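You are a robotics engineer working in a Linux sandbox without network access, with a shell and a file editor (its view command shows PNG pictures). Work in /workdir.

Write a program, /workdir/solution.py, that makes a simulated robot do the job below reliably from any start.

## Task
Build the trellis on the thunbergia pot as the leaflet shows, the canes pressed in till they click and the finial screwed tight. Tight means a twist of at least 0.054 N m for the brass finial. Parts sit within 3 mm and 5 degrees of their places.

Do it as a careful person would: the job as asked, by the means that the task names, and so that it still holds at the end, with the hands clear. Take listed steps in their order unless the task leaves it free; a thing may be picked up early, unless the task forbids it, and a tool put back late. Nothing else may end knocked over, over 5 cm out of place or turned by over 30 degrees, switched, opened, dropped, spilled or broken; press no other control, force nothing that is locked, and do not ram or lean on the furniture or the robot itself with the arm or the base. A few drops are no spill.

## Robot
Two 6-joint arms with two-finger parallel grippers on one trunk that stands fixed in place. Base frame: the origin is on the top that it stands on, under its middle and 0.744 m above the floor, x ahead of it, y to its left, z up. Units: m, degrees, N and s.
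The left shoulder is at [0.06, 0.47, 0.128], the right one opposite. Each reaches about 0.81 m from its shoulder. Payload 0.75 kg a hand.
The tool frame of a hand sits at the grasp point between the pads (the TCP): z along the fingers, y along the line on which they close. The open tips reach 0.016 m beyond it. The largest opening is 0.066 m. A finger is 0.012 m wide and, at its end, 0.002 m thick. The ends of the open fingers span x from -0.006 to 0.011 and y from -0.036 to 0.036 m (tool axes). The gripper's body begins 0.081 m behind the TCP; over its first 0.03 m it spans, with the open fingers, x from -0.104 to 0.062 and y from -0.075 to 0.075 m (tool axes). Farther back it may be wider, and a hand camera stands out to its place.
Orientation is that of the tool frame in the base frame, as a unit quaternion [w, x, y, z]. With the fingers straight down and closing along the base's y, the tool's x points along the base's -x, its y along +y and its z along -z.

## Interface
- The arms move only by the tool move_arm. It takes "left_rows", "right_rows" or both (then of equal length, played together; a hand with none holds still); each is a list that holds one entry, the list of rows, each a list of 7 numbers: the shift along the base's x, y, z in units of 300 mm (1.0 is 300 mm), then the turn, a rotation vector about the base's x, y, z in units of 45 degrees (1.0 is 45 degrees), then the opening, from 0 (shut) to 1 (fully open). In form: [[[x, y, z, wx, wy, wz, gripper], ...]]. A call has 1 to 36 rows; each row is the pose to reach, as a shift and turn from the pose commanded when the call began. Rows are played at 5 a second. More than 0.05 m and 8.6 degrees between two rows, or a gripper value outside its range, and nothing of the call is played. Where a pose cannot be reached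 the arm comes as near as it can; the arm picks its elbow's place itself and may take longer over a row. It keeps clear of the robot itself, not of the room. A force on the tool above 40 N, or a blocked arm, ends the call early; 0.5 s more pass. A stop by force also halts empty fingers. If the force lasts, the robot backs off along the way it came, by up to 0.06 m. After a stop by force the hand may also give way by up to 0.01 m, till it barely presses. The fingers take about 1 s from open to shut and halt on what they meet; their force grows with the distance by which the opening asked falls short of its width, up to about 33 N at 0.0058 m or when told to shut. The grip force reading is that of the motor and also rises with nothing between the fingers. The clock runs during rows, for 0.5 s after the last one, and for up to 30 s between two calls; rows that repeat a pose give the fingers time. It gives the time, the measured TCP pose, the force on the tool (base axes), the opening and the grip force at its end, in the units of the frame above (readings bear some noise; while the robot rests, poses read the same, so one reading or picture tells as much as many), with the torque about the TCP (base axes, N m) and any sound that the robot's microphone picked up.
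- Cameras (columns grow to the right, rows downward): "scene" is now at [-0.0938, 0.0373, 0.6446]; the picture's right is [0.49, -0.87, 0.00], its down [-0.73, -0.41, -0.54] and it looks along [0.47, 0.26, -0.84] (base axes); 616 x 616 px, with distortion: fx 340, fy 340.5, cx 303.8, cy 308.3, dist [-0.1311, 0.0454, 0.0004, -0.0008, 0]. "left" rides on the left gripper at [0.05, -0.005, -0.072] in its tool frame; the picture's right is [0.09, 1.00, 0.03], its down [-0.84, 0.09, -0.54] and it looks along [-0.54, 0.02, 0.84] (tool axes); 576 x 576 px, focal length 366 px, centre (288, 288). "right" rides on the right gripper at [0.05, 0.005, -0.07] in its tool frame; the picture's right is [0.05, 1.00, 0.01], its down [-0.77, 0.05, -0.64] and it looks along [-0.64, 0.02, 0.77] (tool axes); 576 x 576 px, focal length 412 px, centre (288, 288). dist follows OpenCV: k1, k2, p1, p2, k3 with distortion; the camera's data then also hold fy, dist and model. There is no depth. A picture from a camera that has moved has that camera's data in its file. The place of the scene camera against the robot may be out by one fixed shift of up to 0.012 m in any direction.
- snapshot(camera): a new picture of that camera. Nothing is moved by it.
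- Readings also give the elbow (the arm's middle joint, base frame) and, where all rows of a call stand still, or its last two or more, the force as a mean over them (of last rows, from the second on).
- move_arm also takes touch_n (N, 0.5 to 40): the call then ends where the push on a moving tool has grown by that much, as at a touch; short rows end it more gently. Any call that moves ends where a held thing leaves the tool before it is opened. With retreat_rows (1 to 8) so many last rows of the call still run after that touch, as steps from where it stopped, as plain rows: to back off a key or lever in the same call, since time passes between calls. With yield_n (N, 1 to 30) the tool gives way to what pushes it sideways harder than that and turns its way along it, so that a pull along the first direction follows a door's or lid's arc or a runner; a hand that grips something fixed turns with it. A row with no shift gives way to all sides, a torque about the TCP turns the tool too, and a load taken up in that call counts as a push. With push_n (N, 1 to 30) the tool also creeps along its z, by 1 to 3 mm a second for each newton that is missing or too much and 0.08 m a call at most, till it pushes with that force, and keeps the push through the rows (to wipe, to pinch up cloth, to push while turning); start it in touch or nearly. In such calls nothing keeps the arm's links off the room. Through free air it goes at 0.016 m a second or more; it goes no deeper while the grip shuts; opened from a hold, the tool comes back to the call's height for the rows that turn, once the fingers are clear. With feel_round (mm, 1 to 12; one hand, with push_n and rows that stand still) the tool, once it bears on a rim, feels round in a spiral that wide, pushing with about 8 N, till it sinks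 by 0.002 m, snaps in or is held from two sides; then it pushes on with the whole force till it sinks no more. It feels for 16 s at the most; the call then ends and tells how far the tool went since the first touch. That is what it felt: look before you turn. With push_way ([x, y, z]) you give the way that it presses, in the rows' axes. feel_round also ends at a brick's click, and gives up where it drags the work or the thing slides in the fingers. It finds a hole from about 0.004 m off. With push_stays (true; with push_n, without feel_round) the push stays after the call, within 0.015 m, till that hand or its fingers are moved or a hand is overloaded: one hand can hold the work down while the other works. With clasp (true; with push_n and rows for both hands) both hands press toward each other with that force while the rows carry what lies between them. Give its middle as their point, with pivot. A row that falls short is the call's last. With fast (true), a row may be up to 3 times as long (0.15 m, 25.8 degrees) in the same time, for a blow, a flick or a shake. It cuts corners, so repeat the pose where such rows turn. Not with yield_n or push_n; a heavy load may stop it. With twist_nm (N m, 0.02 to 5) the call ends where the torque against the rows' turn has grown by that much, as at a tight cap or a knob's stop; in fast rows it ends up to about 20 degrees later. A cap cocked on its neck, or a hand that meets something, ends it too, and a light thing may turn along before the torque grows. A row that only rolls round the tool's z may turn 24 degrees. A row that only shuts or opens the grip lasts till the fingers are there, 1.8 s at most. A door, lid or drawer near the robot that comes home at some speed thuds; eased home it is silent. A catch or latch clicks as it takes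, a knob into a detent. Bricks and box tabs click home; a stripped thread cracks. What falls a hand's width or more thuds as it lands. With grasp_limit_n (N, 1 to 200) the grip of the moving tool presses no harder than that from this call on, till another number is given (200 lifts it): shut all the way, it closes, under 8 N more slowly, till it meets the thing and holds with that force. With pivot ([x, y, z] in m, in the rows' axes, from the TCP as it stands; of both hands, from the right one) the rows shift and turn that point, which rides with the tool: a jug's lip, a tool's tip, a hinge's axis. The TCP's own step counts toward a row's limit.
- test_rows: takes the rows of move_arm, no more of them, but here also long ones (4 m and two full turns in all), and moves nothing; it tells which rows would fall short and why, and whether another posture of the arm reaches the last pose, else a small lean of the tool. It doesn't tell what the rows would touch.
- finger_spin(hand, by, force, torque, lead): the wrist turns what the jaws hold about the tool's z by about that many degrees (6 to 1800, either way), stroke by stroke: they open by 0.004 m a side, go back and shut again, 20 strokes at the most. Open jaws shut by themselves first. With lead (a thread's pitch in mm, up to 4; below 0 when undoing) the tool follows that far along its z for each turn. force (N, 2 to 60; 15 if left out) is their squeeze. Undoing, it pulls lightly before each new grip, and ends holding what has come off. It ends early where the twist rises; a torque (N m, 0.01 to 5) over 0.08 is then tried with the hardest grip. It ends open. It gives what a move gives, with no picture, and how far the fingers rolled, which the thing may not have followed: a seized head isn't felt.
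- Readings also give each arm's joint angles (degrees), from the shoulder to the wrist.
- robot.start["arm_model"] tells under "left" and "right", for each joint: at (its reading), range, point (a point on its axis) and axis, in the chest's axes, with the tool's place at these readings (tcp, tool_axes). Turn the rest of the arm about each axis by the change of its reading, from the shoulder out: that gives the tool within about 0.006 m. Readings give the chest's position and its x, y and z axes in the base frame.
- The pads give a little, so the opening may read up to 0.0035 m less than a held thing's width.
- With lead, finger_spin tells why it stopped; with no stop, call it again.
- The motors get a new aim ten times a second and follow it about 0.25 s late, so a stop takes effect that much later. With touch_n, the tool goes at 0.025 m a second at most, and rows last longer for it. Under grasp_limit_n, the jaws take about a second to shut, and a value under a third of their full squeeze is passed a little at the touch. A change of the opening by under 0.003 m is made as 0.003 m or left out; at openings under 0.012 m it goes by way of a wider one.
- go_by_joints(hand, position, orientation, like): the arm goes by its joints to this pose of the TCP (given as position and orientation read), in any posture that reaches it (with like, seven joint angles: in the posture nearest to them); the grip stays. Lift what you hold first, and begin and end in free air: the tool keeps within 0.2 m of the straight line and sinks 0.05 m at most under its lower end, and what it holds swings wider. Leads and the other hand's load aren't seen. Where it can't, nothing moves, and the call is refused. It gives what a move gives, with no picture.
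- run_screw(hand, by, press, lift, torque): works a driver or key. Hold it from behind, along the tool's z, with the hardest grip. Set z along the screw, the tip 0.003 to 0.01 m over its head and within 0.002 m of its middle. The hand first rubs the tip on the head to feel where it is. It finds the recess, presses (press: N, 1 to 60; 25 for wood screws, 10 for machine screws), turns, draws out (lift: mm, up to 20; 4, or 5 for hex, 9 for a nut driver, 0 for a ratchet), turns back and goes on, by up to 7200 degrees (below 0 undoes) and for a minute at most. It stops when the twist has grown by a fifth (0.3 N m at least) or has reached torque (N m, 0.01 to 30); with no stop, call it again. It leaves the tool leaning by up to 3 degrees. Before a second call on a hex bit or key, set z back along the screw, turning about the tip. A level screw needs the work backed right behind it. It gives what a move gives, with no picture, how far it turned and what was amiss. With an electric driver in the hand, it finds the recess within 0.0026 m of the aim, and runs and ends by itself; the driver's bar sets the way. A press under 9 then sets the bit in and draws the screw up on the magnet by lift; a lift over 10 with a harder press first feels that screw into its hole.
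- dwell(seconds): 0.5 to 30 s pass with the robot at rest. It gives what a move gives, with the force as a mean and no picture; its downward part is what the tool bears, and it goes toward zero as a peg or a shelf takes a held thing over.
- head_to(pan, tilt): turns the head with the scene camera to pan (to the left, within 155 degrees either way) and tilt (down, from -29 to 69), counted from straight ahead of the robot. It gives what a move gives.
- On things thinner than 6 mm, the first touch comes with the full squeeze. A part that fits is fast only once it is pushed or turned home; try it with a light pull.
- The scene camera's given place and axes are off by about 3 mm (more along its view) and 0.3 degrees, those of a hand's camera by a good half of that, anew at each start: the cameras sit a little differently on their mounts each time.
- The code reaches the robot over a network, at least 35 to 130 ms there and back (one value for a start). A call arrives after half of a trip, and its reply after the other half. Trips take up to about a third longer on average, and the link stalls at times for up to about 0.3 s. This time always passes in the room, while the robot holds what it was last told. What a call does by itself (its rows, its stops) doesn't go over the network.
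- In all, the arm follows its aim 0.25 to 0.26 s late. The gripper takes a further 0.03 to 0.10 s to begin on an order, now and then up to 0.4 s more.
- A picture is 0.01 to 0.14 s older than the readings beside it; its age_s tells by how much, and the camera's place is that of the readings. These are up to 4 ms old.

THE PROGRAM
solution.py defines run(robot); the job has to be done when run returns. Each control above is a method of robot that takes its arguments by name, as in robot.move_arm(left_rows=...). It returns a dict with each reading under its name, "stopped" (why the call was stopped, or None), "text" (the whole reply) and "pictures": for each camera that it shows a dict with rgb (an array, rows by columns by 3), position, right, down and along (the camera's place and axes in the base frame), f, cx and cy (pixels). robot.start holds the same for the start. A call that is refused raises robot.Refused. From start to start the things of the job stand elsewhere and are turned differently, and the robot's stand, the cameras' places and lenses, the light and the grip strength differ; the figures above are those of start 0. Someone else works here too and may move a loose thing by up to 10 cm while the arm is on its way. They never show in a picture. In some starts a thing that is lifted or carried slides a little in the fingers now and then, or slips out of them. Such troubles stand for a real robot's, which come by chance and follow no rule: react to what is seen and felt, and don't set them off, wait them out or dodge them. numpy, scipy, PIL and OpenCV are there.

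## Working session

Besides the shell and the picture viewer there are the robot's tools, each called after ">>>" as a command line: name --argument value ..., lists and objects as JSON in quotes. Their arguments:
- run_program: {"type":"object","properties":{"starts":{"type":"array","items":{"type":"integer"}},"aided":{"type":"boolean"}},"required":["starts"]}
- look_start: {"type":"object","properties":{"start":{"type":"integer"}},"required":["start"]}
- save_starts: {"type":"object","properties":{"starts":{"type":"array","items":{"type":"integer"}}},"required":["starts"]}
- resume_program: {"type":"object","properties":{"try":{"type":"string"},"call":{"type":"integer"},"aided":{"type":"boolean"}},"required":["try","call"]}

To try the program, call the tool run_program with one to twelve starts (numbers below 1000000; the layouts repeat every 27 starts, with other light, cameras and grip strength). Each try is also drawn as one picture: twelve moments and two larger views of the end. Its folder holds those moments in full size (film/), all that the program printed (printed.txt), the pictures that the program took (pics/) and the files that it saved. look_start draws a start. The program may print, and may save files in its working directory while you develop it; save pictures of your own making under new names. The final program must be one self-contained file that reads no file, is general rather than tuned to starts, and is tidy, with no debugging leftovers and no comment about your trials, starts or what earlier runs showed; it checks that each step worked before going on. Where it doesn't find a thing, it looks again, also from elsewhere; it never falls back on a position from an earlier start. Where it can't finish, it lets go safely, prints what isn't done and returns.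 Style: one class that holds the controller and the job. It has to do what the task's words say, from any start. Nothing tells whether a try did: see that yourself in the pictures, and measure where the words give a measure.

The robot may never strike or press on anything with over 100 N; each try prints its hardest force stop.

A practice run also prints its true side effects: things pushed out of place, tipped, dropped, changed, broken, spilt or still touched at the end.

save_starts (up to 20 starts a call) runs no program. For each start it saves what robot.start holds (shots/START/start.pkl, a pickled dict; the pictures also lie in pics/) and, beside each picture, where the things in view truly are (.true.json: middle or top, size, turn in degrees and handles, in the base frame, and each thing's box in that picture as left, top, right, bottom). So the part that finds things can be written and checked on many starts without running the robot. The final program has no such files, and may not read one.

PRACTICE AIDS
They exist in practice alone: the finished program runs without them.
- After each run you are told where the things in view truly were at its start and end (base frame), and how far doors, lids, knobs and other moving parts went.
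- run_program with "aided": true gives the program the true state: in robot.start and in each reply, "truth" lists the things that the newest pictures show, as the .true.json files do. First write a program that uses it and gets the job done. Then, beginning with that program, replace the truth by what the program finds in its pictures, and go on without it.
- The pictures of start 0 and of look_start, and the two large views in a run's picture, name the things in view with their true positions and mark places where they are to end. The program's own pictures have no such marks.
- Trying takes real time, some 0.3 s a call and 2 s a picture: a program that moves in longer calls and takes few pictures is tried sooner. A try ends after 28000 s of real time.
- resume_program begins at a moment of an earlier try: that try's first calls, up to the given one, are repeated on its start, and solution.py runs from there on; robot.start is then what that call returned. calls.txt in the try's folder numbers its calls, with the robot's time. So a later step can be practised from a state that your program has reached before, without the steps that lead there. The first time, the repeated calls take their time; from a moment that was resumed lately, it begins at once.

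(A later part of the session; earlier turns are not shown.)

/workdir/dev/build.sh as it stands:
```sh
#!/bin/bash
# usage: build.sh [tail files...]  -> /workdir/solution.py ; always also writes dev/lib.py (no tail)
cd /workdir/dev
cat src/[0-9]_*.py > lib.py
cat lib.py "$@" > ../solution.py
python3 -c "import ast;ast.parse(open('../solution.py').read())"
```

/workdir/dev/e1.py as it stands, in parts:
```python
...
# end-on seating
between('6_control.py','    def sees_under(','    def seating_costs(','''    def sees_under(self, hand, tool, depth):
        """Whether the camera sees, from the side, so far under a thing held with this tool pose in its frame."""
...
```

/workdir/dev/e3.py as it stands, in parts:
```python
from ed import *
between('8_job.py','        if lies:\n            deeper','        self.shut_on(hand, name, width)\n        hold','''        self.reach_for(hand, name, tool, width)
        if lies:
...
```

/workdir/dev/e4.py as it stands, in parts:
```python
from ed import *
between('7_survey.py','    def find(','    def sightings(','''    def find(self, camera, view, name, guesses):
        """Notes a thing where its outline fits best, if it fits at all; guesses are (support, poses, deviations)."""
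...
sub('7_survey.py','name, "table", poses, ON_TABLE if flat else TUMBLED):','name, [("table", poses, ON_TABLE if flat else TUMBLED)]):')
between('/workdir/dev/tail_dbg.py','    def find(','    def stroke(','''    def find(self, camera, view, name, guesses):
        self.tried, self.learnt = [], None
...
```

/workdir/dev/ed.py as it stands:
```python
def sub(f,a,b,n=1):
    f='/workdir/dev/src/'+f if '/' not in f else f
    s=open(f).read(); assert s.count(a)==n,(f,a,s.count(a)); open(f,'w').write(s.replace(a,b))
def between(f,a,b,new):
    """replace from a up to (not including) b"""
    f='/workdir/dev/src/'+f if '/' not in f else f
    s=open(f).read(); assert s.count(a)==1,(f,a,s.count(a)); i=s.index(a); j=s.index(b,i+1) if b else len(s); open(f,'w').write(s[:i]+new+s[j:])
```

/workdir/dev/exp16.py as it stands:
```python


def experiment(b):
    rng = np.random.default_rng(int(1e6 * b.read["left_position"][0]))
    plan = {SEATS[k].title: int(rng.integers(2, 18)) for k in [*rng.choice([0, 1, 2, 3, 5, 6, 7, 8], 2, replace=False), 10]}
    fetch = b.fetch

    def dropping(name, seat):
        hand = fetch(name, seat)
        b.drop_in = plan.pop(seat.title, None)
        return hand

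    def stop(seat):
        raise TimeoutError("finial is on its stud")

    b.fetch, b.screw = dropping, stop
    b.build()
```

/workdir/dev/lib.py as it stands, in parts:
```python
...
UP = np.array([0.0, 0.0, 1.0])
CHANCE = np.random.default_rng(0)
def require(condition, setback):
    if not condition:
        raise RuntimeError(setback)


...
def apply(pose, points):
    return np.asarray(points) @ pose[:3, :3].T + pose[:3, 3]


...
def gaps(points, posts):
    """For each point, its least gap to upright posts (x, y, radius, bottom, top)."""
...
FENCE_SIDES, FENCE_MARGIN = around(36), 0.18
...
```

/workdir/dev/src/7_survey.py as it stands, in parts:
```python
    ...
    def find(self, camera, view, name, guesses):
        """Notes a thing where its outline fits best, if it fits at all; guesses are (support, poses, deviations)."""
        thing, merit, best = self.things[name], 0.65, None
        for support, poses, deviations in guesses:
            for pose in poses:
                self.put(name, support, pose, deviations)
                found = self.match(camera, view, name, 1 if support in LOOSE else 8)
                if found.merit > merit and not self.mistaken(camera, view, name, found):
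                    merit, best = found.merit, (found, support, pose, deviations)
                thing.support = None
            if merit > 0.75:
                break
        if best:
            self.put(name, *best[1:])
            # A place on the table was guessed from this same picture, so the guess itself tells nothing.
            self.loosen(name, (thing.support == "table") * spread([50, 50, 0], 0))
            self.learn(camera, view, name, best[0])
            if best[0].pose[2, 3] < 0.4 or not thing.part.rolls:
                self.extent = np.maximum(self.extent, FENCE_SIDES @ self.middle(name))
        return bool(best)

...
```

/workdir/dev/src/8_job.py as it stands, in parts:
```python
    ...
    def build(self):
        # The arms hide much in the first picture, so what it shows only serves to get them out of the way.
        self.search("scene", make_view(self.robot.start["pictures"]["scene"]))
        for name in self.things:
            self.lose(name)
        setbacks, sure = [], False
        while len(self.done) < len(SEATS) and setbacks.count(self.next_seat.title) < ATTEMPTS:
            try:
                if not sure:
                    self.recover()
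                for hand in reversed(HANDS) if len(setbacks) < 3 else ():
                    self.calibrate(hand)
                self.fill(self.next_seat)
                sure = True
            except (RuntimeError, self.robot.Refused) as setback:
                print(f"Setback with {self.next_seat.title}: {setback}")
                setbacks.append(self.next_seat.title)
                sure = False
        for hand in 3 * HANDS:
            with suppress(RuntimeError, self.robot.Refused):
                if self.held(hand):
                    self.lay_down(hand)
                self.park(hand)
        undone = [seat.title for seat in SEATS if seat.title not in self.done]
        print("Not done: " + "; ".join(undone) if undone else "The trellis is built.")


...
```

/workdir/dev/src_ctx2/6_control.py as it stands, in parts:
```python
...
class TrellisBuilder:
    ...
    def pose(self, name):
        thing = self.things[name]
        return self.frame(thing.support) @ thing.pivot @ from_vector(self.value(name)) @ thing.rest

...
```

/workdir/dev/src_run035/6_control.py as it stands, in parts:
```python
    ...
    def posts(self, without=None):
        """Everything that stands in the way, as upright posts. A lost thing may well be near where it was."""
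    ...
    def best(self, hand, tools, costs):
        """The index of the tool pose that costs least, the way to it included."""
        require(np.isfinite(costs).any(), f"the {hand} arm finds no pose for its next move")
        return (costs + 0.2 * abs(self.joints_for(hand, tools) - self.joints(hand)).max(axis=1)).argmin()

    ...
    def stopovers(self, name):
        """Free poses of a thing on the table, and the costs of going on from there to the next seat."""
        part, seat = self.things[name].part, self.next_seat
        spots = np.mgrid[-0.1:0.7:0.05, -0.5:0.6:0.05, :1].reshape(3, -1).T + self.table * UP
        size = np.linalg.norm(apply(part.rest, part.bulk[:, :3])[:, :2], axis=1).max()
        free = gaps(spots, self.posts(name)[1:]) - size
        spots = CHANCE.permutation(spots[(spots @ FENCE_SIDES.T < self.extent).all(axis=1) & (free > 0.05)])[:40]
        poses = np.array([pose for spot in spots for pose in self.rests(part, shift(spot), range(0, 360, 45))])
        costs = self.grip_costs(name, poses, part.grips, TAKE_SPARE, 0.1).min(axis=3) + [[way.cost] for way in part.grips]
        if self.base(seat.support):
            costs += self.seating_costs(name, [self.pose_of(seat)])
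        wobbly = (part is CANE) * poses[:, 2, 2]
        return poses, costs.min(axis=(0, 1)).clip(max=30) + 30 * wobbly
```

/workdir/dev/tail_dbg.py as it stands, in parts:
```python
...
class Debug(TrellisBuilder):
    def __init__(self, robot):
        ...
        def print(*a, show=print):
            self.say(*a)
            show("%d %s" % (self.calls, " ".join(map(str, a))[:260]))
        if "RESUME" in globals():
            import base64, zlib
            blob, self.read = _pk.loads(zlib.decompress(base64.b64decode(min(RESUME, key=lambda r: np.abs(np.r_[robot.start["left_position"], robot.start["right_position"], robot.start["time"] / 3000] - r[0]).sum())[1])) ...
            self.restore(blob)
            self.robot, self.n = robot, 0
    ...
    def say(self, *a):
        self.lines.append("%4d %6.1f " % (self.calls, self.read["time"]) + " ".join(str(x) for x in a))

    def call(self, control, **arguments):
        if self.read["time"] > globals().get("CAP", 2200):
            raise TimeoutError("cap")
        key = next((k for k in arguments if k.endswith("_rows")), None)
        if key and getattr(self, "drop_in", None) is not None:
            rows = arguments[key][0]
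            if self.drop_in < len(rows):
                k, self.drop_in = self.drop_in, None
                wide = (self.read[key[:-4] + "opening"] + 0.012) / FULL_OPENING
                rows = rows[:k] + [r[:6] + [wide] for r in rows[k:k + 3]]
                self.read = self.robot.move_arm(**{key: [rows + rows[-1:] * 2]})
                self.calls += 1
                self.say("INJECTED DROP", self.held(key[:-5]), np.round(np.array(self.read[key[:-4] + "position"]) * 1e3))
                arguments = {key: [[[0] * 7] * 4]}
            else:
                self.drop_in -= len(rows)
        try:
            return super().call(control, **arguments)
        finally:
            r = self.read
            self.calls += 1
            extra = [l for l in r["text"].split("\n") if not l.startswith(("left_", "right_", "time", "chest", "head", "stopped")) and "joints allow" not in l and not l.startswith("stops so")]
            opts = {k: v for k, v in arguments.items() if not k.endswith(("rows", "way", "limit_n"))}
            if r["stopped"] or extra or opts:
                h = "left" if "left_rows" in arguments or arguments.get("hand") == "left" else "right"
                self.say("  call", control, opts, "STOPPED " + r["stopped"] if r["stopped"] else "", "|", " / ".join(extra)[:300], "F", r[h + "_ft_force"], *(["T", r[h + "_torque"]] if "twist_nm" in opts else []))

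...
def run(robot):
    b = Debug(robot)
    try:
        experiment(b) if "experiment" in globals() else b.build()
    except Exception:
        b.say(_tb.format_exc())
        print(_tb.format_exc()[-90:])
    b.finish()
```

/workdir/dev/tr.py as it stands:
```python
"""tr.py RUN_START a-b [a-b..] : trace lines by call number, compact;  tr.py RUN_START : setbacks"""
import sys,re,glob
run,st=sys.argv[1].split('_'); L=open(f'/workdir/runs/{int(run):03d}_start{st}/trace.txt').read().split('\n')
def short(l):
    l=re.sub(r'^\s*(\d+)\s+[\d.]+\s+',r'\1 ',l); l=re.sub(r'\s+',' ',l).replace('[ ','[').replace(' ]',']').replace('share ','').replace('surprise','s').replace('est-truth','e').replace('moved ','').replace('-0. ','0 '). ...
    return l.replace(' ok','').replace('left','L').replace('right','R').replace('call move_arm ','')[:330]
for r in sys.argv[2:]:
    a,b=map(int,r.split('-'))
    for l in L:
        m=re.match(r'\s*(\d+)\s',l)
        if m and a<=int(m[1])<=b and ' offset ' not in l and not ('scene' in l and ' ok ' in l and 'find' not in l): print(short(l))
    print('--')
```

>>> resume_program --try "036_start93" --call 175 --aided true

```text
start 93: the program ran to its end; ended at 394 s after 13 calls; force stops 0; side effects: none; picture: runs/037_start93/film.png
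truly, at the start (base frame, m): thunbergia pot middle [0.243, -0.014, 0.081], turned 163.0 degrees; trellis hoop middle [0.145, 0.196, 0.006], turned -20.0 degrees; trellis crown middle [0.428, 0.188, 0.022], turned -21.0 degrees; trellis cane middle [0.19, -0.13, 0.039], turned 83.0 degrees; trellis cane middle [0.242, -0.157, 0.039], turned -25.0 degrees; trellis cane middle [0.293, -0.185, 0.039], turned -1.0 degrees; trellis cane middle [0.345, -0.213, 0.039], turned 48.0 degrees; trellis cane middle [0.163, -0.181, 0.039], turned 27.0 degrees; trellis cane middle [0.214, -0.209, 0.039], turned 111.0 degrees; trellis cane middle [0.266, -0.237, 0.039], turned 123.0 degrees; trellis cane middle [0.317, -0.264, 0.039], turned 9.0 degrees; brass finial middle [0.217, -0.276, 0.002], turned -155.0 degrees; cane block middle [0.254, -0.197, 0.001], turned -118.0 degrees; leaflet middle [0.7, 0.22, 0.13], turned -96.0 degrees
truly, at the end (base frame, m): thunbergia pot middle [0.244, -0.013, 0.081], turned 163.0 degrees; trellis hoop middle [0.145, 0.196, 0.006], turned -20.0 degrees; trellis crown middle [0.428, 0.188, 0.022], turned -21.0 degrees; trellis cane middle [0.19, -0.131, 0.039], turned 85.0 degrees; trellis cane middle [0.241, -0.158, 0.039], turned -25.0 degrees; trellis cane middle [0.302, 0.018, 0.104], turned -138.0 degrees; trellis cane middle [0.344, -0.213, 0.039], turned 48.0 degrees; trellis cane middle [0.261, -0.056, 0.066], turned -56.0 degrees; trellis cane middle [0.185, -0.044, 0.104], turned 127.0 degrees; trellis cane middle [0.213, 0.045, 0.104], turned 89.0 degrees; trellis cane middle [0.317, -0.264, 0.039], turned 9.0 degrees; brass finial middle [0.217, -0.276, 0.002], turned -155.0 degrees; cane block middle [0.253, -0.198, 0.001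], turned -118.0 degrees
188 re dimension 0, with gufunc signature (n?,k),(k,m?)->(n?,m?) (size 4 is different from 1)
```

>>> resume_program --try "036_start97" --call 135 --aided true

```text
start 97: the program ran to its end; ended at 490 s after 108 calls; force stops 0; side effects: none; picture: runs/038_start97/film.png
truly, at the start (base frame, m): thunbergia pot middle [0.244, 0.106, 0.083], turned -64.0 degrees; trellis hoop middle [0.105, 0.272, 0.01], turned 164.0 degrees; trellis crown middle [0.313, 0.27, 0.025], turned -175.0 degrees; trellis cane middle [0.195, -0.054, 0.042], turned 8.0 degrees; trellis cane middle [0.251, -0.06, 0.042], turned -147.0 degrees; trellis cane middle [0.308, -0.066, 0.042], turned -41.0 degrees; trellis cane middle [0.364, -0.072, 0.042], turned 60.0 degrees; trellis cane middle [0.189, -0.11, 0.042], turned -173.0 degrees; trellis cane middle [0.245, -0.116, 0.042], turned -40.0 degrees; trellis cane middle [0.302, -0.123, 0.042], turned -102.0 degrees; trellis cane middle [0.358, -0.129, 0.042], turned 153.0 degrees; brass finial middle [0.028, 0.091, 0.006], turned 46.0 degrees; cane block middle [0.276, -0.091, 0.005], turned -96.0 degrees; leaflet middle [0.516, 0.492, 0.123], turned -92.0 degrees
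truly, at the end (base frame, m): thunbergia pot middle [0.249, 0.102, 0.083], turned -65.0 degrees; trellis hoop middle [0.105, 0.272, 0.01], turned 164.0 degrees; trellis crown middle [0.313, 0.27, 0.025], turned -175.0 degrees; trellis cane middle [0.31, 0.08, 0.105], turned 32.0 degrees; trellis cane middle [0.271, 0.163, 0.105], turned 159.0 degrees; trellis cane middle [0.189, 0.124, 0.105], turned -7.0 degrees; trellis cane middle [0.364, -0.072, 0.042], turned 60.0 degrees; trellis cane middle [0.188, -0.109, 0.042], turned -173.0 degrees; trellis cane middle [0.245, -0.115, 0.042], turned -40.0 degrees; trellis cane middle [0.227, 0.042, 0.105], turned 56.0 degrees; trellis cane middle [0.358, -0.128, 0.042], turned 153.0 degrees; brass finial middle [0.028, 0.091, 0.006], turned 46.0 degrees; cane block middle [0.276, -0.09, 0.005], turned -96.0 degrees; leaflet middle [0.516, 0.492, 0.123], turned -92.0 degrees
160 Setback the fingers missed the cane 1
243 filled with cane 1 lost []
```

>>> resume_program --try "036_start90" --call 38 --aided true

```text
start 90: the program ran to its end; ended at 184 s after 48 calls; force stops 0; side effects: none; picture: runs/039_start90/film.png
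truly, at the start (base frame, m): thunbergia pot middle [0.299, 0.063, 0.084], turned 103.0 degrees; trellis hoop middle [0.098, 0.255, 0.009], turned -123.0 degrees; trellis crown middle [0.446, 0.291, 0.025], turned 10.0 degrees; trellis cane middle [0.163, -0.079, 0.042], turned -100.0 degrees; trellis cane middle [0.222, -0.079, 0.042], turned -88.0 degrees; trellis cane middle [0.28, -0.078, 0.042], turned -173.0 degrees; trellis cane middle [0.339, -0.078, 0.042], turned 170.0 degrees; trellis cane middle [0.164, -0.137, 0.042], turned 11.0 degrees; trellis cane middle [0.222, -0.137, 0.042], turned -50.0 degrees; trellis cane middle [0.281, -0.137, 0.042], turned -59.0 degrees; trellis cane middle [0.339, -0.137, 0.042], turned -20.0 degrees; brass finial middle [0.075, -0.113, 0.005], turned 173.0 degrees; cane block middle [0.251, -0.108, 0.004], turned -90.0 degrees
truly, at the end (base frame, m): thunbergia pot middle [0.3, 0.063, 0.084], turned 103.0 degrees; trellis hoop middle [0.098, 0.255, 0.009], turned -123.0 degrees; trellis crown middle [0.446, 0.291, 0.025], turned 10.0 degrees; trellis cane middle [0.317, 0.004, 0.069], turned -77.0 degrees; trellis cane middle [0.222, -0.079, 0.042], turned -89.0 degrees; trellis cane middle [0.28, -0.079, 0.042], turned -174.0 degrees; trellis cane middle [0.339, -0.08, 0.042], turned 169.0 degrees; trellis cane middle [0.163, -0.136, 0.042], turned 10.0 degrees; trellis cane middle [0.221, -0.137, 0.042], turned -51.0 degrees; trellis cane middle [0.356, 0.029, 0.107], turned -104.0 degrees; trellis cane middle [0.338, -0.138, 0.042], turned -21.0 degrees; brass finial middle [0.075, -0.113, 0.005], turned 173.0 degrees; cane block middle [0.251, -0.108, 0.004], turned -91.0 degrees
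86 filled with cane 1 lost []
```

```bash
cd /workdir/dev; grep -A30 Traceback /workdir/runs/037_start93/trace.txt | grep "File\|Error" | cut -c1-120; python3 tr.py 37_93 175-190 | grep -v head_to | cut -c1-140; python3 tr.py 38_97 143-200 | grep -v "head_to\|RECOVER\|STEP" | cut -c1-140;  python3 tr.py 39_90 38-60 | grep -v head_to | cut -c1-140
```

```text
  File "solution.py", line 1800, in run
  File "solution.py", line 1815, in experiment
  File "solution.py", line 1772, in fill
  File "solution.py", line 1583, in fill
  File "solution.py", line 1487, in set_cane
  File "solution.py", line 1394, in place
  File "solution.py", line 1349, in fetch
  File "solution.py", line 1318, in take
  File "solution.py", line 1308, in choose_grip
  File "solution.py", line 1107, in stopovers
  File "solution.py", line 1074, in grip_costs
175 RECOVER
176 v001 scene find cane 3 None no merit 0.17 n 5 of 4
178 v002 scene find cane 3 None no merit 0.18 n 5 of 4
180 v003 scene find cane 3 None no merit 0.19 n 7 of 4
182 v004 scene find cane 3 None no merit 0.15 n 4 of 4
182 travel R [226 -71 241] tilt 0 q [68 15 68 -1 98 65]
184 v005 R find cane 3 table merit 0.85 n 52 of 18 [261 -58 66] | e [-0.1 -1.7 0.3] lean 76.6/90
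184 STEP the fourth cane in the pot
184 travel R [221 -81 236] tilt 0 q [68 12 72 -1 96 35]
186 v006 R find cane 3 table merit 0.87 n 69 of 13 [261 -57 70] | e [0.4 -0.6 4.3] lean 89.4/90
186 travel R [315 -149 138] tilt 45 q [32 10 106 48 71 -111]
188 v007 R cane 3 0.66/0.67/0.64 n 65 s 2 [2.8 1.3 -1.1 0.1 0.7 -0.4] | e [1.5 -0.8 1.7] lean 90.1/90
188 Traceback (most recent call last):
188 re dimension 0, with gufunc signature (n?,k),(k,m?)->(n?,m?) (size 4 is different from 1)
188 scale 0.9767 table -8.7
188 L joints [0.39 0.52 -0.77 -1.97 1.17 -0.28 -0.43 0.05 0.79] camera [0.25 0.34 -1.71 0.06 0.06 0.05] slack [0.12 0.9 0.38 0.11 0.15 0.14]
188 R joints [-0.22 0.01 0.3 0.75 -0.42 2.61 -0.41 -1.04 0.42] camera [0.09 1.57 5.09 0 -0.08 0.05] slack [0.13 0.94 0.3 0.07 0.1 0.07]
--
144 v005 L find cane 1 table merit 0.84 n 80 of 18 [223 66 72] | e [4.3 0.2 4.3] lean 88.0/90
144 travel L [211 45 186] tilt 0 q [70 18 73 2 91 134]
146 v006 L find cane 1 table merit 0.82 n 92 of 13 [224 66 70] | e [4.8 -0.4 1.6] lean 91.2/90
146 travel R [277 -27 137] tilt 45 q [49 20 93 47 64 -93]
150 v007 R cane 1 0.69/0.68/0.71 n 73 s 2 [2.9 -1.1 -1.3 -0.7 -1.2 -3.6] | e [5.6 -0.2 0.4] lean 89.9/90
150 travel R [156 83 124] tilt 34 q [92 45 48 -36 91 -90]
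153 v008 R cane 1 0.85/0.80/0.77 n 99 s 0 [-0.7 -1.2 -0.6 0 0 1.7] | e [6.5 0.5 0.6] lean 89.8/90
154 settle [-0.4 -0.4 1.3]
156 v009 R cane 1 0.94 n 157 s 1 [0.1 -0.4 -0.4 0.1 0.1 -2.2] | e [6.7 0.7 0.5] lean 89.9/90
157 settle [-0.2 0.4 -0.3]
160 opening 0.0 -> 0.0 23.6
160 Setback the fingers missed the cane 1
161 opening 9.0 -> 9.9 0.0
163 settle [-0.7 -3.1 -15.9] [-0.1 -0.3 0.5]
166 travel L [185 81 239] tilt 0 q [72 10 75 2 97 60]
168 v011 L find cane 1 table merit 0.88 n 83 of 13 [227 69 73] | e [3.4 0.5 5.2] lean 88.0/90
168 travel L [124 96 141] tilt 45 q [102 4 114 -48 71 112]
170 v012 L cane 1 0.77/0.80/0.80 n 67 s 2 [2 0.7 -1.2 0.4 1.9 4.1] | e [4.1 -0.1 1.8] lean 89.9/90
170 travel R [271 21 127] tilt 31 q [57 28 76 28 67 -58]
174 v013 R cane 1 0.80/0.77/0.77 n 73 s 1 [0.2 -2 -0.6 0 0 -3.1] | e [5.5 0.9 1.4] lean 89.9/90
176 settle [-0.8 -2.5 -6.4] [0 0.6 2.5]
178 v014 R cane 1 0.72/0.65/0.68 n 58 s 1 [0.4 -0.7 0.4 0.1 0 -1] | e [5.4 1.5 1] lean 89.9/90
181 settle [0.1 -0.1 -0.3]
186 opening 0.0 -> 7.4 33.3
188 settle [-3.3 -2.7 -14.2] [-0.2 1.9 -3]
189 v015 R cane 1 FAIL 0.52/0.71/0.81 n 22 s 5 [0 0 0 0 0 -0] | e [11.9 4.2 16.5] lean 93.4/114
189 travel R [141 -200 54] tilt 35 q [55 10 121 26 76 -139]
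192 settle [-0.4 0 1]
193 {'push_n': 4} | F [1.0, 0.4, 3.3]
194 opening 15.2 -> 15.2 0.2
195 settle [-3.1 -1.6 -2.3]
195 travel R [123 -194 115] tilt 0 q [78 -9 123 -2 69 -117]
197 v016 R find cane 1 table merit 0.91 n 105 of 13 [98 -187 -5] | e [6.9 -1.8 -5] lean 88.5/90
197 travel R [190 -240 63] tilt 45 q [33 6 129 38 76 -140]
199 v017 R cane 1 0.69/0.77/0.64 n 72 s 5 [-6.9 0 2.5 0 2.8 0.6] | e [6.9 -0.6 -1.3] lean 91.4/90
199 travel R [61 -176 55] tilt 31 q [107 9 120 -30 73 141]
--
38 RECOVER
39 v001 scene find cane 7 None no merit 0.08 n 3 of 1
41 v002 scene find cane 7 None no merit 0.21 n 7 of 1
43 v003 scene find cane 7 None no merit 0.13 n 5 of 1
45 v004 scene find cane 7 None no merit 0.11 n 4 of 1
45 travel R [311 -56 223] tilt 15 q [58 14 74 3 78 -2]
48 v005 R find cane 7 table merit 0.87 n 97 of 15 [319 1 71] | e [2.7 -2.3 1.7] lean 91.5/90
48 STEP the first cane in the pot
48 travel R [296 -142 116] tilt 19 q [45 16 91 20 83 -122]
50 v006 R cane 1 0.92 n 90 s 1 [0.2 -0.5 0.1 0.4 0.2 -0.4] | e [2.5 -1.7 -1.4] lean 0.8/0
51 settle [-1 -0.1 0.3]
53 v007 R cane 1 0.91 n 119 s 1 [0.2 -0.6 0.8 0 0.2 -0.2] | e [3.2 -1.3 -0.7] lean 0.6/0
54 settle [0.2 0.1 -0]
55 opening 0.0 -> 10.1 30.0
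56 settle [0 -0.7 0.9]
57 v008 R cane 1 0.93 n 102 s 1 [-0.3 0 0.8 0.6 0.6 0.1] | e [3.8 -0.9 -0.5] lean 0.2/0
57 travel R [359 30 174] tilt 19 q [53 40 42 17 86 -48]
60 v009 R cane 1 0.91 n 116 s 3 [-0.1 -0.1 0.3 0.2 0.7 -0.1] | e [4.6 -1.5 0.2] lean 1.2/1
60 v009 R pot 0.92 n 100 s 1 [-0.3 -0.9 -0.6 -0.1 0 0] | e [4.6 -0.7 -0.6] lean 0.1/0
--
```

```bash
cd /workdir/dev; cat > e5.py <<'E'
from ed import *
between('6_control.py','        spots = np.mgrid[-0.1','        poses = np.array([pose for spot','''        size = np.linalg.norm(apply(part.rest, part.bulk[:, :3])[:, :2], axis=1).max() + 0.015
        spots = np.mgrid[-0.05:0.7:0.05, -0.5:0.55:0.05, :1].reshape(3, -1).T + self.table * UP
        spots = spots[(spots @ FENCE_SIDES.T < self.extent + FENCE_MARGIN / 3).all(axis=1)]
        free = gaps(spots, self.posts(name)[1:]) - size
        require(free.max() > 0, f"the table has no room for the {name}")
        spots = CHANCE.permutation(spots[free > min(0.04, free.max() / 2)])[:40]
''')
sub('7_survey.py','if best[0].pose[2, 3] < 0.4 or not thing.part.rolls:','if best[0].pose[2, 3] < 0.4 or not thing.part.rolls or thing.support == "block":')
sub('8_job.py','except (RuntimeError, self.robot.Refused) as setback:','except Exception as setback:')
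sub('8_job.py','with suppress(RuntimeError, self.robot.Refused):','with suppress(Exception):')
sub('/workdir/dev/tail_dbg.py','raise TimeoutError("cap")','raise KeyboardInterrupt("cap")')
sub('/workdir/dev/tail_dbg.py','    except Exception:\n','    except BaseException:\n')
sub('/workdir/dev/tail_dbg.py','print(_tb.format_exc()[-90:])','print(_tb.format_exc()[-23:-1])')
sub('/workdir/dev/tail_dbg.py','''            self.say(*a)
''','''            self.say(*a)
            import sys
            if sys.exception() and not isinstance(sys.exception(), (RuntimeError, KeyboardInterrupt)):
                self.say("BUG", _tb.format_exc())
                show("BUG")
''')
sub('/workdir/dev/exp16.py','TimeoutError','KeyboardInterrupt')
E
python3 e5.py; ./build.sh tail_dbg.py; python3 tr.py 36_96 102-190 | grep -v "head_to\|RECOVER\|STEP\|no merit" | cut -c1-150 | awk 'NR>3' | head -64
```

```text
110 v027 scene find cane 2 table merit 0.81 n 16 [69 -167 22] | e [5.3 -0.1 12.3] lean 6.3/0
114 travel R [122 -148 170] tilt 0 q [80 -5 106 -3 79 -37]
117 v030 R find cane 2 table merit 0.85 n 47 [69 -127 21] | e [2.2 -2.5 3.9] lean 2.0/0
117 travel R [150 -204 141] tilt 30 q [53 -20 132 30 60 -79]
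119 v031 R cane 2 0.62/0.69/0.69 n 39 s 2 [0.7 -3.3 -3.6 -0.6 -0.8 0.3] | e [1.6 -3.4 1.8] lean 1.7/0
119 travel R [104 -147 121] tilt 21 q [85 -14 128 -5 46 12]
121 v032 R cane 2 0.70/0.75/0.75 n 53 s 3 [-0.4 -0.3 -0.5 -0.7 -0.9 0.5] | e [0 -3.1 1.7] lean 0.9/0
122 settle [-0.5 -0.1 1.4]
124 v033 R cane 2 0.67/0.70/0.73 n 62 s 1 [0 -0.1 -0.5 -0.2 -0.2 -1] | e [-0.1 -3 1.4] lean 0.7/0
129 settle [-0.3 1.1 0.4] [-0.5 1.2 -0.1] [-0.1 -2 -0.7] [0.3 1.9 2] [-0.8 1.1 1]
130 opening 0.0 -> 9.8 33.8
131 settle [0.7 -0.4 -0.1]
132 v034 R cane 2 0.91 n 76 s 3 [0.5 -0.1 0.1 0.4 -1 0.2] | e [1.1 -3.3 1.4] lean 1.0/1
132 travel R [106 21 178] tilt 19 q [92 19 76 -18 74 60]
134 v035 R cane 2 0.93 n 63 s 7 [-0.2 -1.3 0.1 -1 0.1 0.1] | e [1.7 -1.8 3.7] lean 1.2/3
134 v035 R pot 0.30/0.87 n 189 s 6 [0.1 5.7 1.7 0.5 0.2 -3.4] | e [4 -2.3 -1] lean 0.3/0
136 settle [3.7 -0.6 0.3] [0.6 0.1 0.1]
137 v036 R cane 2 0.88/0.91 n 78 s 12 [-0.5 -2.4 0.5 -1.8 0.4 0.1] | e [2 -2.6 1.6] lean 1.8/3
137 v036 R pot 0.23/0.86/0.87 n 187 s 6 [-1.3 4.1 0.1 0.1 0.3 -3.6] | e [4.4 -3.4 -1] lean 0.3/0
141 settle [-1 -0.2 2.8] [-0.6 1.2 1.6] [-0.4 0.4 -0.4]
143 {'push_n': 10} | F [-0.7, -3.7, 12.1]
146 v037 R pot 0.32/0.81/0.87 n 188 s 2 [-2.2 6.6 0.4 0.1 0.2 -5.4] | e [6 -5.1 -1] lean 0.3/0
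146 v037 R cane 2 0.77/0.94 n 80 s 3 [-1.6 -0.3 -0.9 -1 1.8 -0.1] | e [4.5 -4.6 0.5] lean 1.8/3
146 Setback with the third cane in the pot: the cane 2 didn't go in
148 settle [-1.2 -2.1 -10.6] [-0.7 -0.6 -7.8]
152 v038 scene cane 6 FAIL 0.15/0.16/0.15 n 5 s 0 [0 0 0 0 0 -0] | e [57.2 14.9 -0.3] lean 0.5/0
154 v039 scene find cane 6 table merit 0.72 n 17 [290 -177 2] | e [25.6 -6.9 -9.3] lean 19.4/0
159 v042 R cane 2 0.88/0.88 n 99 s 2 [0 -0.4 0.6 -0.3 -0.2 -0.1] | e [-1.7 -0.9 -1.6] lean 21.4/22
159 travel R [90 43 178] tilt 24 q [97 30 58 -26 90 89]
162 v043 R cane 2 0.55/0.88 n 81 s 2 [0.7 -3.1 0.1 -2.6 -0.6 0] | e [1.7 -0.2 3.2] lean 2.6/3
162 v043 R pot 0.83/0.87 n 196 s 4 [-1 3.4 1.7 0.4 0.6 -1.5] | e [3.9 -1.5 -1.1] lean 0.3/0
165 settle [2.8 -1.7 2.2] [1.6 1.5 0.6] [0.3 0.8 -1.9]
166 v044 R cane 2 0.85/0.87 n 79 s 1 [-0.2 -0.3 -0.5 -0.3 0.1 -0.3] | e [2.8 -1.1 0.6] lean 0.5/2
166 v044 R pot 0.23/0.82/0.84 n 185 s 8 [-1.3 4.8 0.1 0.1 0.3 -4.1] | e [4.6 -1.8 -1.1] lean 0.3/0
170 settle [-1.2 -2 5.2] [-2 1.7 -0.7] [-0.2 0.3 -1.8] [-0.6 -0.2 0.5]
172 {'push_n': 10} | F [-2.5, 2.1, 13.0]
174 v045 R pot 0.44/0.77/0.84 n 179 s 2 [-1.8 7.4 0.5 0 0.2 -5.8] | e [5.1 -4.5 -1.1] lean 0.3/0
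174 v045 R cane 2 0.93 n 94 s 1 [0 0 0.5 0.1 0.1 -0] | e [3.3 -3.9 0.6] lean 1.7/2
174 Setback with the third cane in the pot: the cane 2 didn't go in
175 settle [-0.4 0 -3.1]
177 {} | R hand out of reach, approached as far as the arm can: row 2 (row 2: the arm can't take that pose from this posture; short by 0.016 m and 3.0
177 Setback with the third cane in the pot: the R arm fell short of its aim
178 settle [-0.2 -0.3 -3.2]
181 v047 R cane 2 0.87/0.90 n 103 s 7 [-0.5 0.2 0 -0.1 0.4 -0.1] | e [-1.7 -0.6 -1.8] lean 23.3/24
181 travel R [80 67 178] tilt 27 q [92 19 77 -11 58 23]
183 {} | heard: snap F [-2.5, 4.8, 29.2]
184 v048 R cane 2 0.63/0.93 n 119 s 3 [-3.4 -10.2 1.1 -9.3 3.3 -0.2] | e [4.2 -1.6 1.8] lean 5.3/7
184 v048 R pot 0.91 n 62 s 1 [-0.3 0.8 0.9 0.2 0 0] | e [2.9 -0.7 -1.2] lean 0.3/0
185 {} STOPPED stopped in row 8 (R hand): the force on the tool passed its limit at 40 N (the readings are from after the stop); the commanded pose is
185 settle
185 Setback with the third cane in the pot: the R arm was stopped: stopped in row 8 (R hand): the force on the tool passed its limit at 40 N (the read
186 opening 19.1 -> 19.0 0.1
187 settle [-1.3 1.5 -1.9]
188 opening 28.0 -> 28.0 0.1
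189 settle [0.5 -0.1 0.1]
--
```

```bash
cd /workdir/dev; sed -e 's/plan = .*/plan = {SEATS[k].title: int(rng.integers(0, 12)) for k in [4, 9, 10]}/' exp16.py > exp18.py; ./build.sh tail_dbg.py exp18.py
```

```text
(no output)
```

>>> run_program --starts '[101,102,103,104,105,106,107,108]' --aided true

```text
start 101: the program ran to its end; ended at 1083 s after 553 calls; force stops 0; side effects: none; picture: runs/040_start101/film.png
truly, at the start (base frame, m): thunbergia pot middle [0.356, 0.092, 0.088], turned 135.0 degrees; trellis hoop middle [0.372, 0.544, 0.011], turned 141.0 degrees; trellis crown middle [0.531, 0.302, 0.028], turned 142.0 degrees; trellis cane middle [0.063, 0.183, 0.045], turned 39.0 degrees; trellis cane middle [0.108, 0.145, 0.045], turned -136.0 degrees; trellis cane middle [0.153, 0.106, 0.045], turned -140.0 degrees; trellis cane middle [0.197, 0.068, 0.045], turned 17.0 degrees; trellis cane middle [0.025, 0.139, 0.045], turned -180.0 degrees; trellis cane middle [0.07, 0.1, 0.045], turned 36.0 degrees; trellis cane middle [0.114, 0.062, 0.045], turned 5.0 degrees; trellis cane middle [0.159, 0.023, 0.045], turned 132.0 degrees; brass finial middle [-0.044, 0.064, 0.008], turned -125.0 degrees; cane block middle [0.111, 0.103, 0.006], turned -131.0 degrees
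truly, at the end (base frame, m): thunbergia pot middle [0.356, 0.092, 0.088], turned 135.0 degrees; trellis hoop middle [0.356, 0.093, 0.157], turned -135.0 degrees; trellis crown middle [0.355, 0.093, 0.263], turned 135.0 degrees; trellis cane middle [0.422, 0.093, 0.2], turned -1.0 degrees; trellis cane middle [0.289, 0.092, 0.11], turned -54.0 degrees; trellis cane middle [0.289, 0.092, 0.2], turned 164.0 degrees; trellis cane middle [0.356, 0.026, 0.2], turned -164.0 degrees; trellis cane middle [0.356, 0.025, 0.11], turned 111.0 degrees; trellis cane middle [0.423, 0.092, 0.11], turned 38.0 degrees; brass finial middle [0.355, 0.093, 0.311], turned -37.0 degrees; cane block middle [0.111, 0.104, 0.006], turned -130.0 degrees; leaflet middle [0.7, 0.112, 0.137], turned -140.0 degrees
187 Setback with the hoop on the canes: the hoop slipped out of the left hand
395 Setback with the crown on the canes: the crown slipped out of the left hand
457 Setback with the finial on the crown: the left arm fell short of its aim
470 Setback with the finial on the crown: the left arm fell short of its aim
490 Setback with the finial on the crown: the finial slipped out of the left hand
517 Setback with the finial on the crown: the finial slipped out of the left hand
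553  finial is on its stud

start 102: the program ran to its end; ended at 847 s after 463 calls; force stops 0; side effects: none; picture: runs/040_start102/film.png
truly, at the start (base frame, m): thunbergia pot middle [0.342, 0.101, 0.09], turned 134.0 degrees; trellis hoop middle [0.307, 0.506, 0.013], turned 5.0 degrees; trellis crown middle [0.521, 0.181, 0.029], turned 54.0 degrees; trellis cane middle [0.189, 0.115, 0.047], turned 60.0 degrees; trellis cane middle [0.216, 0.062, 0.047], turned -110.0 degrees; trellis cane middle [0.243, 0.009, 0.047], turned 18.0 degrees; trellis cane middle [0.269, -0.044, 0.047], turned -40.0 degrees; trellis cane middle [0.136, 0.088, 0.047], turned 126.0 degrees; trellis cane middle [0.163, 0.035, 0.047], turned -57.0 degrees; trellis cane middle [0.19, -0.018, 0.047], turned -15.0 degrees; trellis cane middle [0.217, -0.071, 0.047], turned -32.0 degrees; brass finial middle [0.015, 0.205, 0.009], turned -105.0 degrees; cane block middle [0.203, 0.022, 0.008], turned -153.0 degrees
truly, at the end (base frame, m): thunbergia pot middle [0.382, 0.048, 0.09], turned 134.0 degrees; trellis hoop middle [0.382, 0.049, 0.159], turned 44.0 degrees; trellis crown middle [0.381, 0.049, 0.267], turned 134.0 degrees; trellis cane middle [0.383, 0.115, 0.112], turned -10.0 degrees; trellis cane middle [0.449, 0.048, 0.203], turned -41.0 degrees; trellis cane middle [0.38, -0.018, 0.203], turned -89.0 degrees; trellis cane middle [0.315, 0.05, 0.203], turned 72.0 degrees; trellis cane middle [0.383, 0.116, 0.203], turned -127.0 degrees; trellis cane middle [0.315, 0.049, 0.112], turned -75.0 degrees; trellis cane middle [0.381, -0.019, 0.112], turned 78.0 degrees; brass finial middle [0.381, 0.049, 0.315], turned -36.0 degrees;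 cane block middle [0.202, 0.022, 0.008], turned -153.0 degrees
191 Setback with the hoop on the canes: the hoop slipped out of the left hand
384 Setback with the crown on the canes: the crown slipped out of the left hand
433 Setback with the finial on the crown: the finial slipped out of the left hand
463  finial is on its stud

start 103: the program ran to its end; ended at 813 s after 445 calls; force stops 0; side effects: none; picture: runs/040_start103/film.png
truly, at the start (base frame, m): thunbergia pot middle [0.378, 0.149, 0.087], turned -116.0 degrees; trellis hoop middle [0.488, 0.45, 0.01], turned -99.0 degrees; trellis crown middle [0.623, 0.258, 0.027], turned 126.0 degrees; trellis cane middle [0.055, 0.19, 0.044], turned -122.0 degrees; trellis cane middle [0.099, 0.151, 0.044], turned -64.0 degrees; trellis cane middle [0.143, 0.111, 0.044], turned 104.0 degrees; trellis cane middle [0.187, 0.071, 0.044], turned 107.0 degrees; trellis cane middle [0.015, 0.146, 0.044], turned 179.0 degrees; trellis cane middle [0.059, 0.107, 0.044], turned 111.0 degrees; trellis cane middle [0.103, 0.067, 0.044], turned -50.0 degrees; trellis cane middle [0.147, 0.027, 0.044], turned 12.0 degrees; brass finial middle [0.241, 0.108, 0.007], turned 65.0 degrees
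truly, at the end (base frame, m): thunbergia pot middle [0.378, 0.149, 0.087], turned -116.0 degrees; trellis hoop middle [0.377, 0.149, 0.157], turned -26.0 degrees; trellis crown middle [0.377, 0.15, 0.264], turned 154.0 degrees; trellis cane middle [0.314, 0.128, 0.201], turned -28.0 degrees; trellis cane middle [0.399, 0.086, 0.201], turned -107.0 degrees; trellis cane middle [0.4, 0.086, 0.11], turned -160.0 degrees; trellis cane middle [0.356, 0.213, 0.11], turned 96.0 degrees; trellis cane middle [0.441, 0.171, 0.201], turned 147.0 degrees; trellis cane middle [0.356, 0.213, 0.201], turned 173.0 degrees; trellis cane middle [0.314, 0.127, 0.11], turned 54.0 degrees; trellis cane middle [0.441, 0.171, 0.11], turned 26.0 degrees; brass finial middle [0.377, 0.15, 0.312], turned 105.0 degrees; cane block middle [0.101, 0.11, 0.005], turned -132.0 degrees
155 Setback with the hoop on the canes: the hoop slipped out of the left hand
355 Setback with the crown on the canes: the crown slipped out of the left hand
406 Setback with the finial on the crown: the finial slipped out of the left hand
445  finial is on its stud

start 104: the program ran to its end; ended at 874 s after 471 calls; force stops 0; side effects: none; picture: runs/040_start104/film.png
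truly, at the start (base frame, m): thunbergia pot middle [0.261, 0.058, 0.091], turned -102.0 degrees; trellis hoop middle [0.249, 0.26, 0.013], turned -3.0 degrees; trellis crown middle [0.423, 0.36, 0.03], turned 20.0 degrees; trellis cane middle [0.137, -0.091, 0.047], turned -120.0 degrees; trellis cane middle [0.197, -0.094, 0.047], turned -4.0 degrees; trellis cane middle [0.256, -0.096, 0.047], turned 22.0 degrees; trellis cane middle [0.316, -0.099, 0.047], turned -63.0 degrees; trellis cane middle [0.134, -0.151, 0.047], turned -75.0 degrees; trellis cane middle [0.194, -0.153, 0.047], turned -73.0 degrees; trellis cane middle [0.254, -0.156, 0.047], turned -138.0 degrees; trellis cane middle [0.314, -0.158, 0.047], turned -155.0 degrees; brass finial middle [0.356, -0.22, 0.01], turned 125.0 degrees; cane block middle [0.225, -0.125, 0.008], turned -92.0 degrees
truly, at the end (base frame, m): thunbergia pot middle [0.261, 0.058, 0.091], turned -102.0 degrees; trellis hoop middle [0.261, 0.058, 0.161], turned 77.0 degrees; trellis crown middle [0.261, 0.057, 0.269], turned -13.0 degrees; trellis cane middle [0.318, 0.095, 0.114], turned 154.0 degrees; trellis cane middle [0.225, 0.116, 0.114], turned 13.0 degrees; trellis cane middle [0.297, 0.001, 0.205], turned -49.0 degrees; trellis cane middle [0.297, 0.001, 0.114], turned -90.0 degrees; trellis cane middle [0.318, 0.094, 0.205], turned -8.0 degrees; trellis cane middle [0.224, 0.115, 0.205], turned -41.0 degrees; trellis cane middle [0.204, 0.022, 0.205], turned 150.0 degrees; trellis cane middle [0.204, 0.022, 0.114], turned -164.0 degrees; brass finial middle [0.261, 0.057, 0.315], turned -77.0 degrees; cane block middle [0.224, -0.124, 0.008], turned -95.0 degrees
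185 Setback with the hoop on the canes: the hoop slipped out of the left hand
378 Setback with the crown on the canes: the crown slipped out of the left hand
390 Setback with the crown on the canes: the crown slipped out of the left hand
438 Setback with the finial on the crown: the finial slipped out of the right hand
471  finial is on its stud

start 105: the program ran to its end; ended at 904 s after 503 calls; force stops 0; side effects: none; picture: runs/040_start105/film.png
truly, at the start (base frame, m): thunbergia pot middle [0.382, 0.081, 0.08], turned -165.0 degrees; trellis hoop middle [0.249, 0.24, 0.007], turned 43.0 degrees; trellis crown middle [0.435, 0.443, 0.023], turned -50.0 degrees; trellis cane middle [0.118, 0.159, 0.039], turned 84.0 degrees; trellis cane middle [0.145, 0.11, 0.039], turned 1.0 degrees; trellis cane middle [0.171, 0.061, 0.039], turned 164.0 degrees; trellis cane middle [0.198, 0.012, 0.039], turned -126.0 degrees; trellis cane middle [0.069, 0.132, 0.039], turned -27.0 degrees; trellis cane middle [0.096, 0.083, 0.039], turned -18.0 degrees; trellis cane middle [0.122, 0.034, 0.039], turned -161.0 degrees; trellis cane middle [0.149, -0.015, 0.039], turned 72.0 degrees; brass finial middle [0.326, -0.108, 0.004], turned -4.0 degrees; cane block middle [0.134, 0.072, 0.003], turned -152.0 degrees
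truly, at the end (base frame, m): thunbergia pot middle [0.382, 0.081, 0.08], turned -164.0 degrees; trellis hoop middle [0.381, 0.081, 0.145], turned -75.0 degrees; trellis crown middle [0.382, 0.082, 0.246], turned 105.0 degrees; trellis cane middle [0.413, 0.136, 0.186], turned -168.0 degrees; trellis cane middle [0.327, 0.112, 0.101], turned 108.0 degrees; trellis cane middle [0.437, 0.05, 0.101], turned 28.0 degrees; trellis cane middle [0.35, 0.026, 0.186], turned -105.0 degrees; trellis cane middle [0.326, 0.112, 0.186], turned -17.0 degrees; trellis cane middle [0.436, 0.05, 0.186], turned -62.0 degrees; trellis cane middle [0.351, 0.026, 0.101], turned 136.0 degrees; brass finial middle [0.382, 0.082, 0.29], turned 131.0 degrees; cane block middle [0.134, 0.071, 0.003], turned -151.0 degrees
202 Setback with the hoop on the canes: the hoop slipped out of the left hand
419 Setback with the crown on the canes: the crown slipped out of the left hand
467 Setback with the finial on the crown: the finial slipped out of the right hand
503  finial is on its stud

start 106: the program ran to its end; ended at 1434 s after 602 calls; force stops 0; side effects: tr finial on the floor; picture: runs/040_start106/film.png
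truly, at the start (base frame, m): thunbergia pot middle [0.209, 0.295, 0.086], turned -167.0 degrees; trellis hoop middle [0.38, 0.48, 0.011], turned 131.0 degrees; trellis crown middle [0.527, 0.332, 0.028], turned 82.0 degrees; trellis cane middle [0.051, 0.195, 0.044], turned 54.0 degrees; trellis cane middle [0.094, 0.157, 0.044], turned 0.0 degrees; trellis cane middle [0.136, 0.118, 0.044], turned -112.0 degrees; trellis cane middle [0.179, 0.079, 0.044], turned -168.0 degrees; trellis cane middle [0.012, 0.153, 0.044], turned -75.0 degrees; trellis cane middle [0.055, 0.114, 0.044], turned -170.0 degrees; trellis cane middle [0.097, 0.075, 0.044], turned 128.0 degrees; trellis cane middle [0.14, 0.036, 0.044], turned 143.0 degrees; brass finial middle [0.142, -0.075, 0.008], turned 148.0 degrees
truly, at the end (base frame, m): thunbergia pot middle [0.204, 0.303, 0.086], turned -167.0 degrees; trellis hoop middle [0.204, 0.304, 0.154], turned 103.0 degrees; trellis crown middle [0.204, 0.304, 0.258], turned 103.0 degrees; trellis cane middle [0.149, 0.338, 0.196], turned 67.0 degrees; trellis cane middle [0.17, 0.248, 0.108], turned 59.0 degrees; trellis cane middle [0.259, 0.269, 0.196], turned -100.0 degrees; trellis cane middle [0.239, 0.358, 0.108], turned -81.0 degrees; trellis cane middle [0.169, 0.248, 0.196], turned -62.0 degrees; trellis cane middle [0.239, 0.359, 0.196], turned -159.0 degrees; trellis cane middle [0.149, 0.338, 0.108], turned 96.0 degrees; trellis cane middle [0.26, 0.268, 0.108], turned 112.0 degrees
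132 Setback with the hoop on the canes: the hoop slipped out of the left hand
285 Setback with the crown on the canes: the crown slipped out of the left hand
331 Setback with the finial on the crown: the finial slipped out of the left hand
366 Setback with the finial on the crown: the finial isn't found
391 Setback with the finial on the crown: the finial doesn't show where it was
420 Setback with the finial on the crown: the finial doesn't show where it was
445 Setback with the finial on the crown: the finial doesn't show where it was
481 Setback with the finial on the crown: the finial isn't found
505 Setback with the finial on the crown: the finial doesn't show where it was
542 Setback with the finial on the crown: the finial isn't found
572 Setback with the finial on the crown: the finial doesn't show where it was
600 Setback with the finial on the crown: the finial doesn't show where it was
602 Not done: the finial on the crown

start 107: the program ran to its end; ended at 766 s after 416 calls; force stops 0; side effects: none; picture: runs/040_start107/film.png
truly, at the start (base frame, m): thunbergia pot middle [0.21, 0.322, 0.091], turned -116.0 degrees; trellis hoop middle [0.504, 0.506, 0.014], turned 39.0 degrees; trellis crown middle [0.43, 0.249, 0.031], turned 118.0 degrees; trellis cane middle [0.125, 0.104, 0.048], turned 107.0 degrees; trellis cane middle [0.161, 0.056, 0.048], turned -103.0 degrees; trellis cane middle [0.198, 0.009, 0.048], turned 20.0 degrees; trellis cane middle [0.234, -0.038, 0.048], turned -120.0 degrees; trellis cane middle [0.078, 0.067, 0.048], turned -47.0 degrees; trellis cane middle [0.114, 0.02, 0.048], turned 163.0 degrees; trellis cane middle [0.15, -0.027, 0.048], turned 157.0 degrees; trellis cane middle [0.187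, -0.074, 0.048], turned 73.0 degrees; brass finial middle [0.337, 0.085, 0.011], turned 153.0 degrees
truly, at the end (base frame, m): thunbergia pot middle [0.208, 0.325, 0.092], turned -117.0 degrees; trellis hoop middle [0.208, 0.326, 0.161], turned 63.0 degrees; trellis crown middle [0.208, 0.326, 0.269], turned 153.0 degrees; trellis cane middle [0.228, 0.261, 0.114], turned 33.0 degrees; trellis cane middle [0.272, 0.346, 0.114], turned 5.0 degrees; trellis cane middle [0.272, 0.346, 0.205], turned 24.0 degrees; trellis cane middle [0.144, 0.305, 0.205], turned -168.0 degrees; trellis cane middle [0.144, 0.305, 0.114], turned -28.0 degrees; trellis cane middle [0.187, 0.39, 0.114], turned -66.0 degrees; trellis cane middle [0.187, 0.39, 0.205], turned -94.0 degrees; trellis cane middle [0.228, 0.261, 0.205], turned 134.0 degrees; brass finial middle [0.208, 0.326, 0.315], turned 160.0 degrees; cane block middle [0.154, 0.022, 0.009], turned -141.0 degrees
160 Setback with the hoop on the canes: the hoop slipped out of the left hand
332 Setback with the crown on the canes: the crown slipped out of the left hand
380 Setback with the finial on the crown: the finial slipped out of the left hand
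416  finial is on its stud

start 108: the program ran to its end; ended at 753 s after 375 calls; force stops 0; side effects: tr finial is still touched; picture: runs/040_start108/film.png
truly, at the start (base frame, m): thunbergia pot middle [0.242, 0.285, 0.088], turned -156.0 degrees; trellis hoop middle [0.448, 0.457, 0.012], turned -132.0 degrees; trellis crown middle [0.608, 0.329, 0.028], turned 143.0 degrees; trellis cane middle [0.125, 0.148, 0.045], turned 84.0 degrees; trellis cane middle [0.16, 0.1, 0.045], turned -147.0 degrees; trellis cane middle [0.194, 0.052, 0.045], turned 93.0 degrees; trellis cane middle [0.229, 0.005, 0.045], turned 106.0 degrees; trellis cane middle [0.078, 0.113, 0.045], turned -50.0 degrees; trellis cane middle [0.112, 0.065, 0.045], turned -164.0 degrees; trellis cane middle [0.147, 0.018, 0.045], turned 132.0 degrees; trellis cane middle [0.181, -0.03, 0.045], turned 164.0 degrees; brass finial middle [0.075, 0.318, 0.008], turned 59.0 degrees; cane block middle [0.153, 0.059, 0.007], turned -144.0 degrees
truly, at the end (base frame, m): thunbergia pot middle [0.236, 0.29, 0.088], turned -156.0 degrees; trellis hoop middle [0.235, 0.29, 0.157], turned -156.0 degrees; trellis crown middle [0.235, 0.291, 0.263], turned 114.0 degrees; trellis cane middle [0.173, 0.314, 0.2], turned 150.0 degrees; trellis cane middle [0.259, 0.353, 0.2], turned -67.0 degrees; trellis cane middle [0.212, 0.227, 0.11], turned 87.0 degrees; trellis cane middle [0.259, 0.352, 0.11], turned 84.0 degrees; trellis cane middle [0.212, 0.228, 0.2], turned 4.0 degrees; trellis cane middle [0.173, 0.313, 0.11], turned -79.0 degrees; trellis cane middle [0.298, 0.266, 0.11], turned 127.0 degrees; trellis cane middle [0.298, 0.267, 0.2], turned -160.0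 degrees; brass finial middle [0.185, 0.467, 0.313], turned 176.0 degrees
120 Setback with the hoop on the canes: the hoop slipped out of the left hand
307 Setback with the crown on the canes: the crown slipped out of the left hand
347 Setback with the finial on the crown: the left arm finds no pose for its next move
352 Setback with the finial on the crown: the left arm finds no pose for its next move
355 Setback with the finial on the crown: the left arm finds no pose for its next move
358 Setback with the finial on the crown: the left arm finds no pose for its next move
361 Setback with the finial on the crown: the left arm finds no pose for its next move
364 Setback with the finial on the crown: the left arm finds no pose for its next move
367 Setback with the finial on the crown: the left arm finds no pose for its next move
369 Setback with the finial on the crown: the left arm finds no pose for its next move
372 Setback with the finial on the crown: the left arm finds no pose for its next move
375 Setback with the finial on the crown: the left arm finds no pose for its next move
375 Not done: the finial on the crown
```

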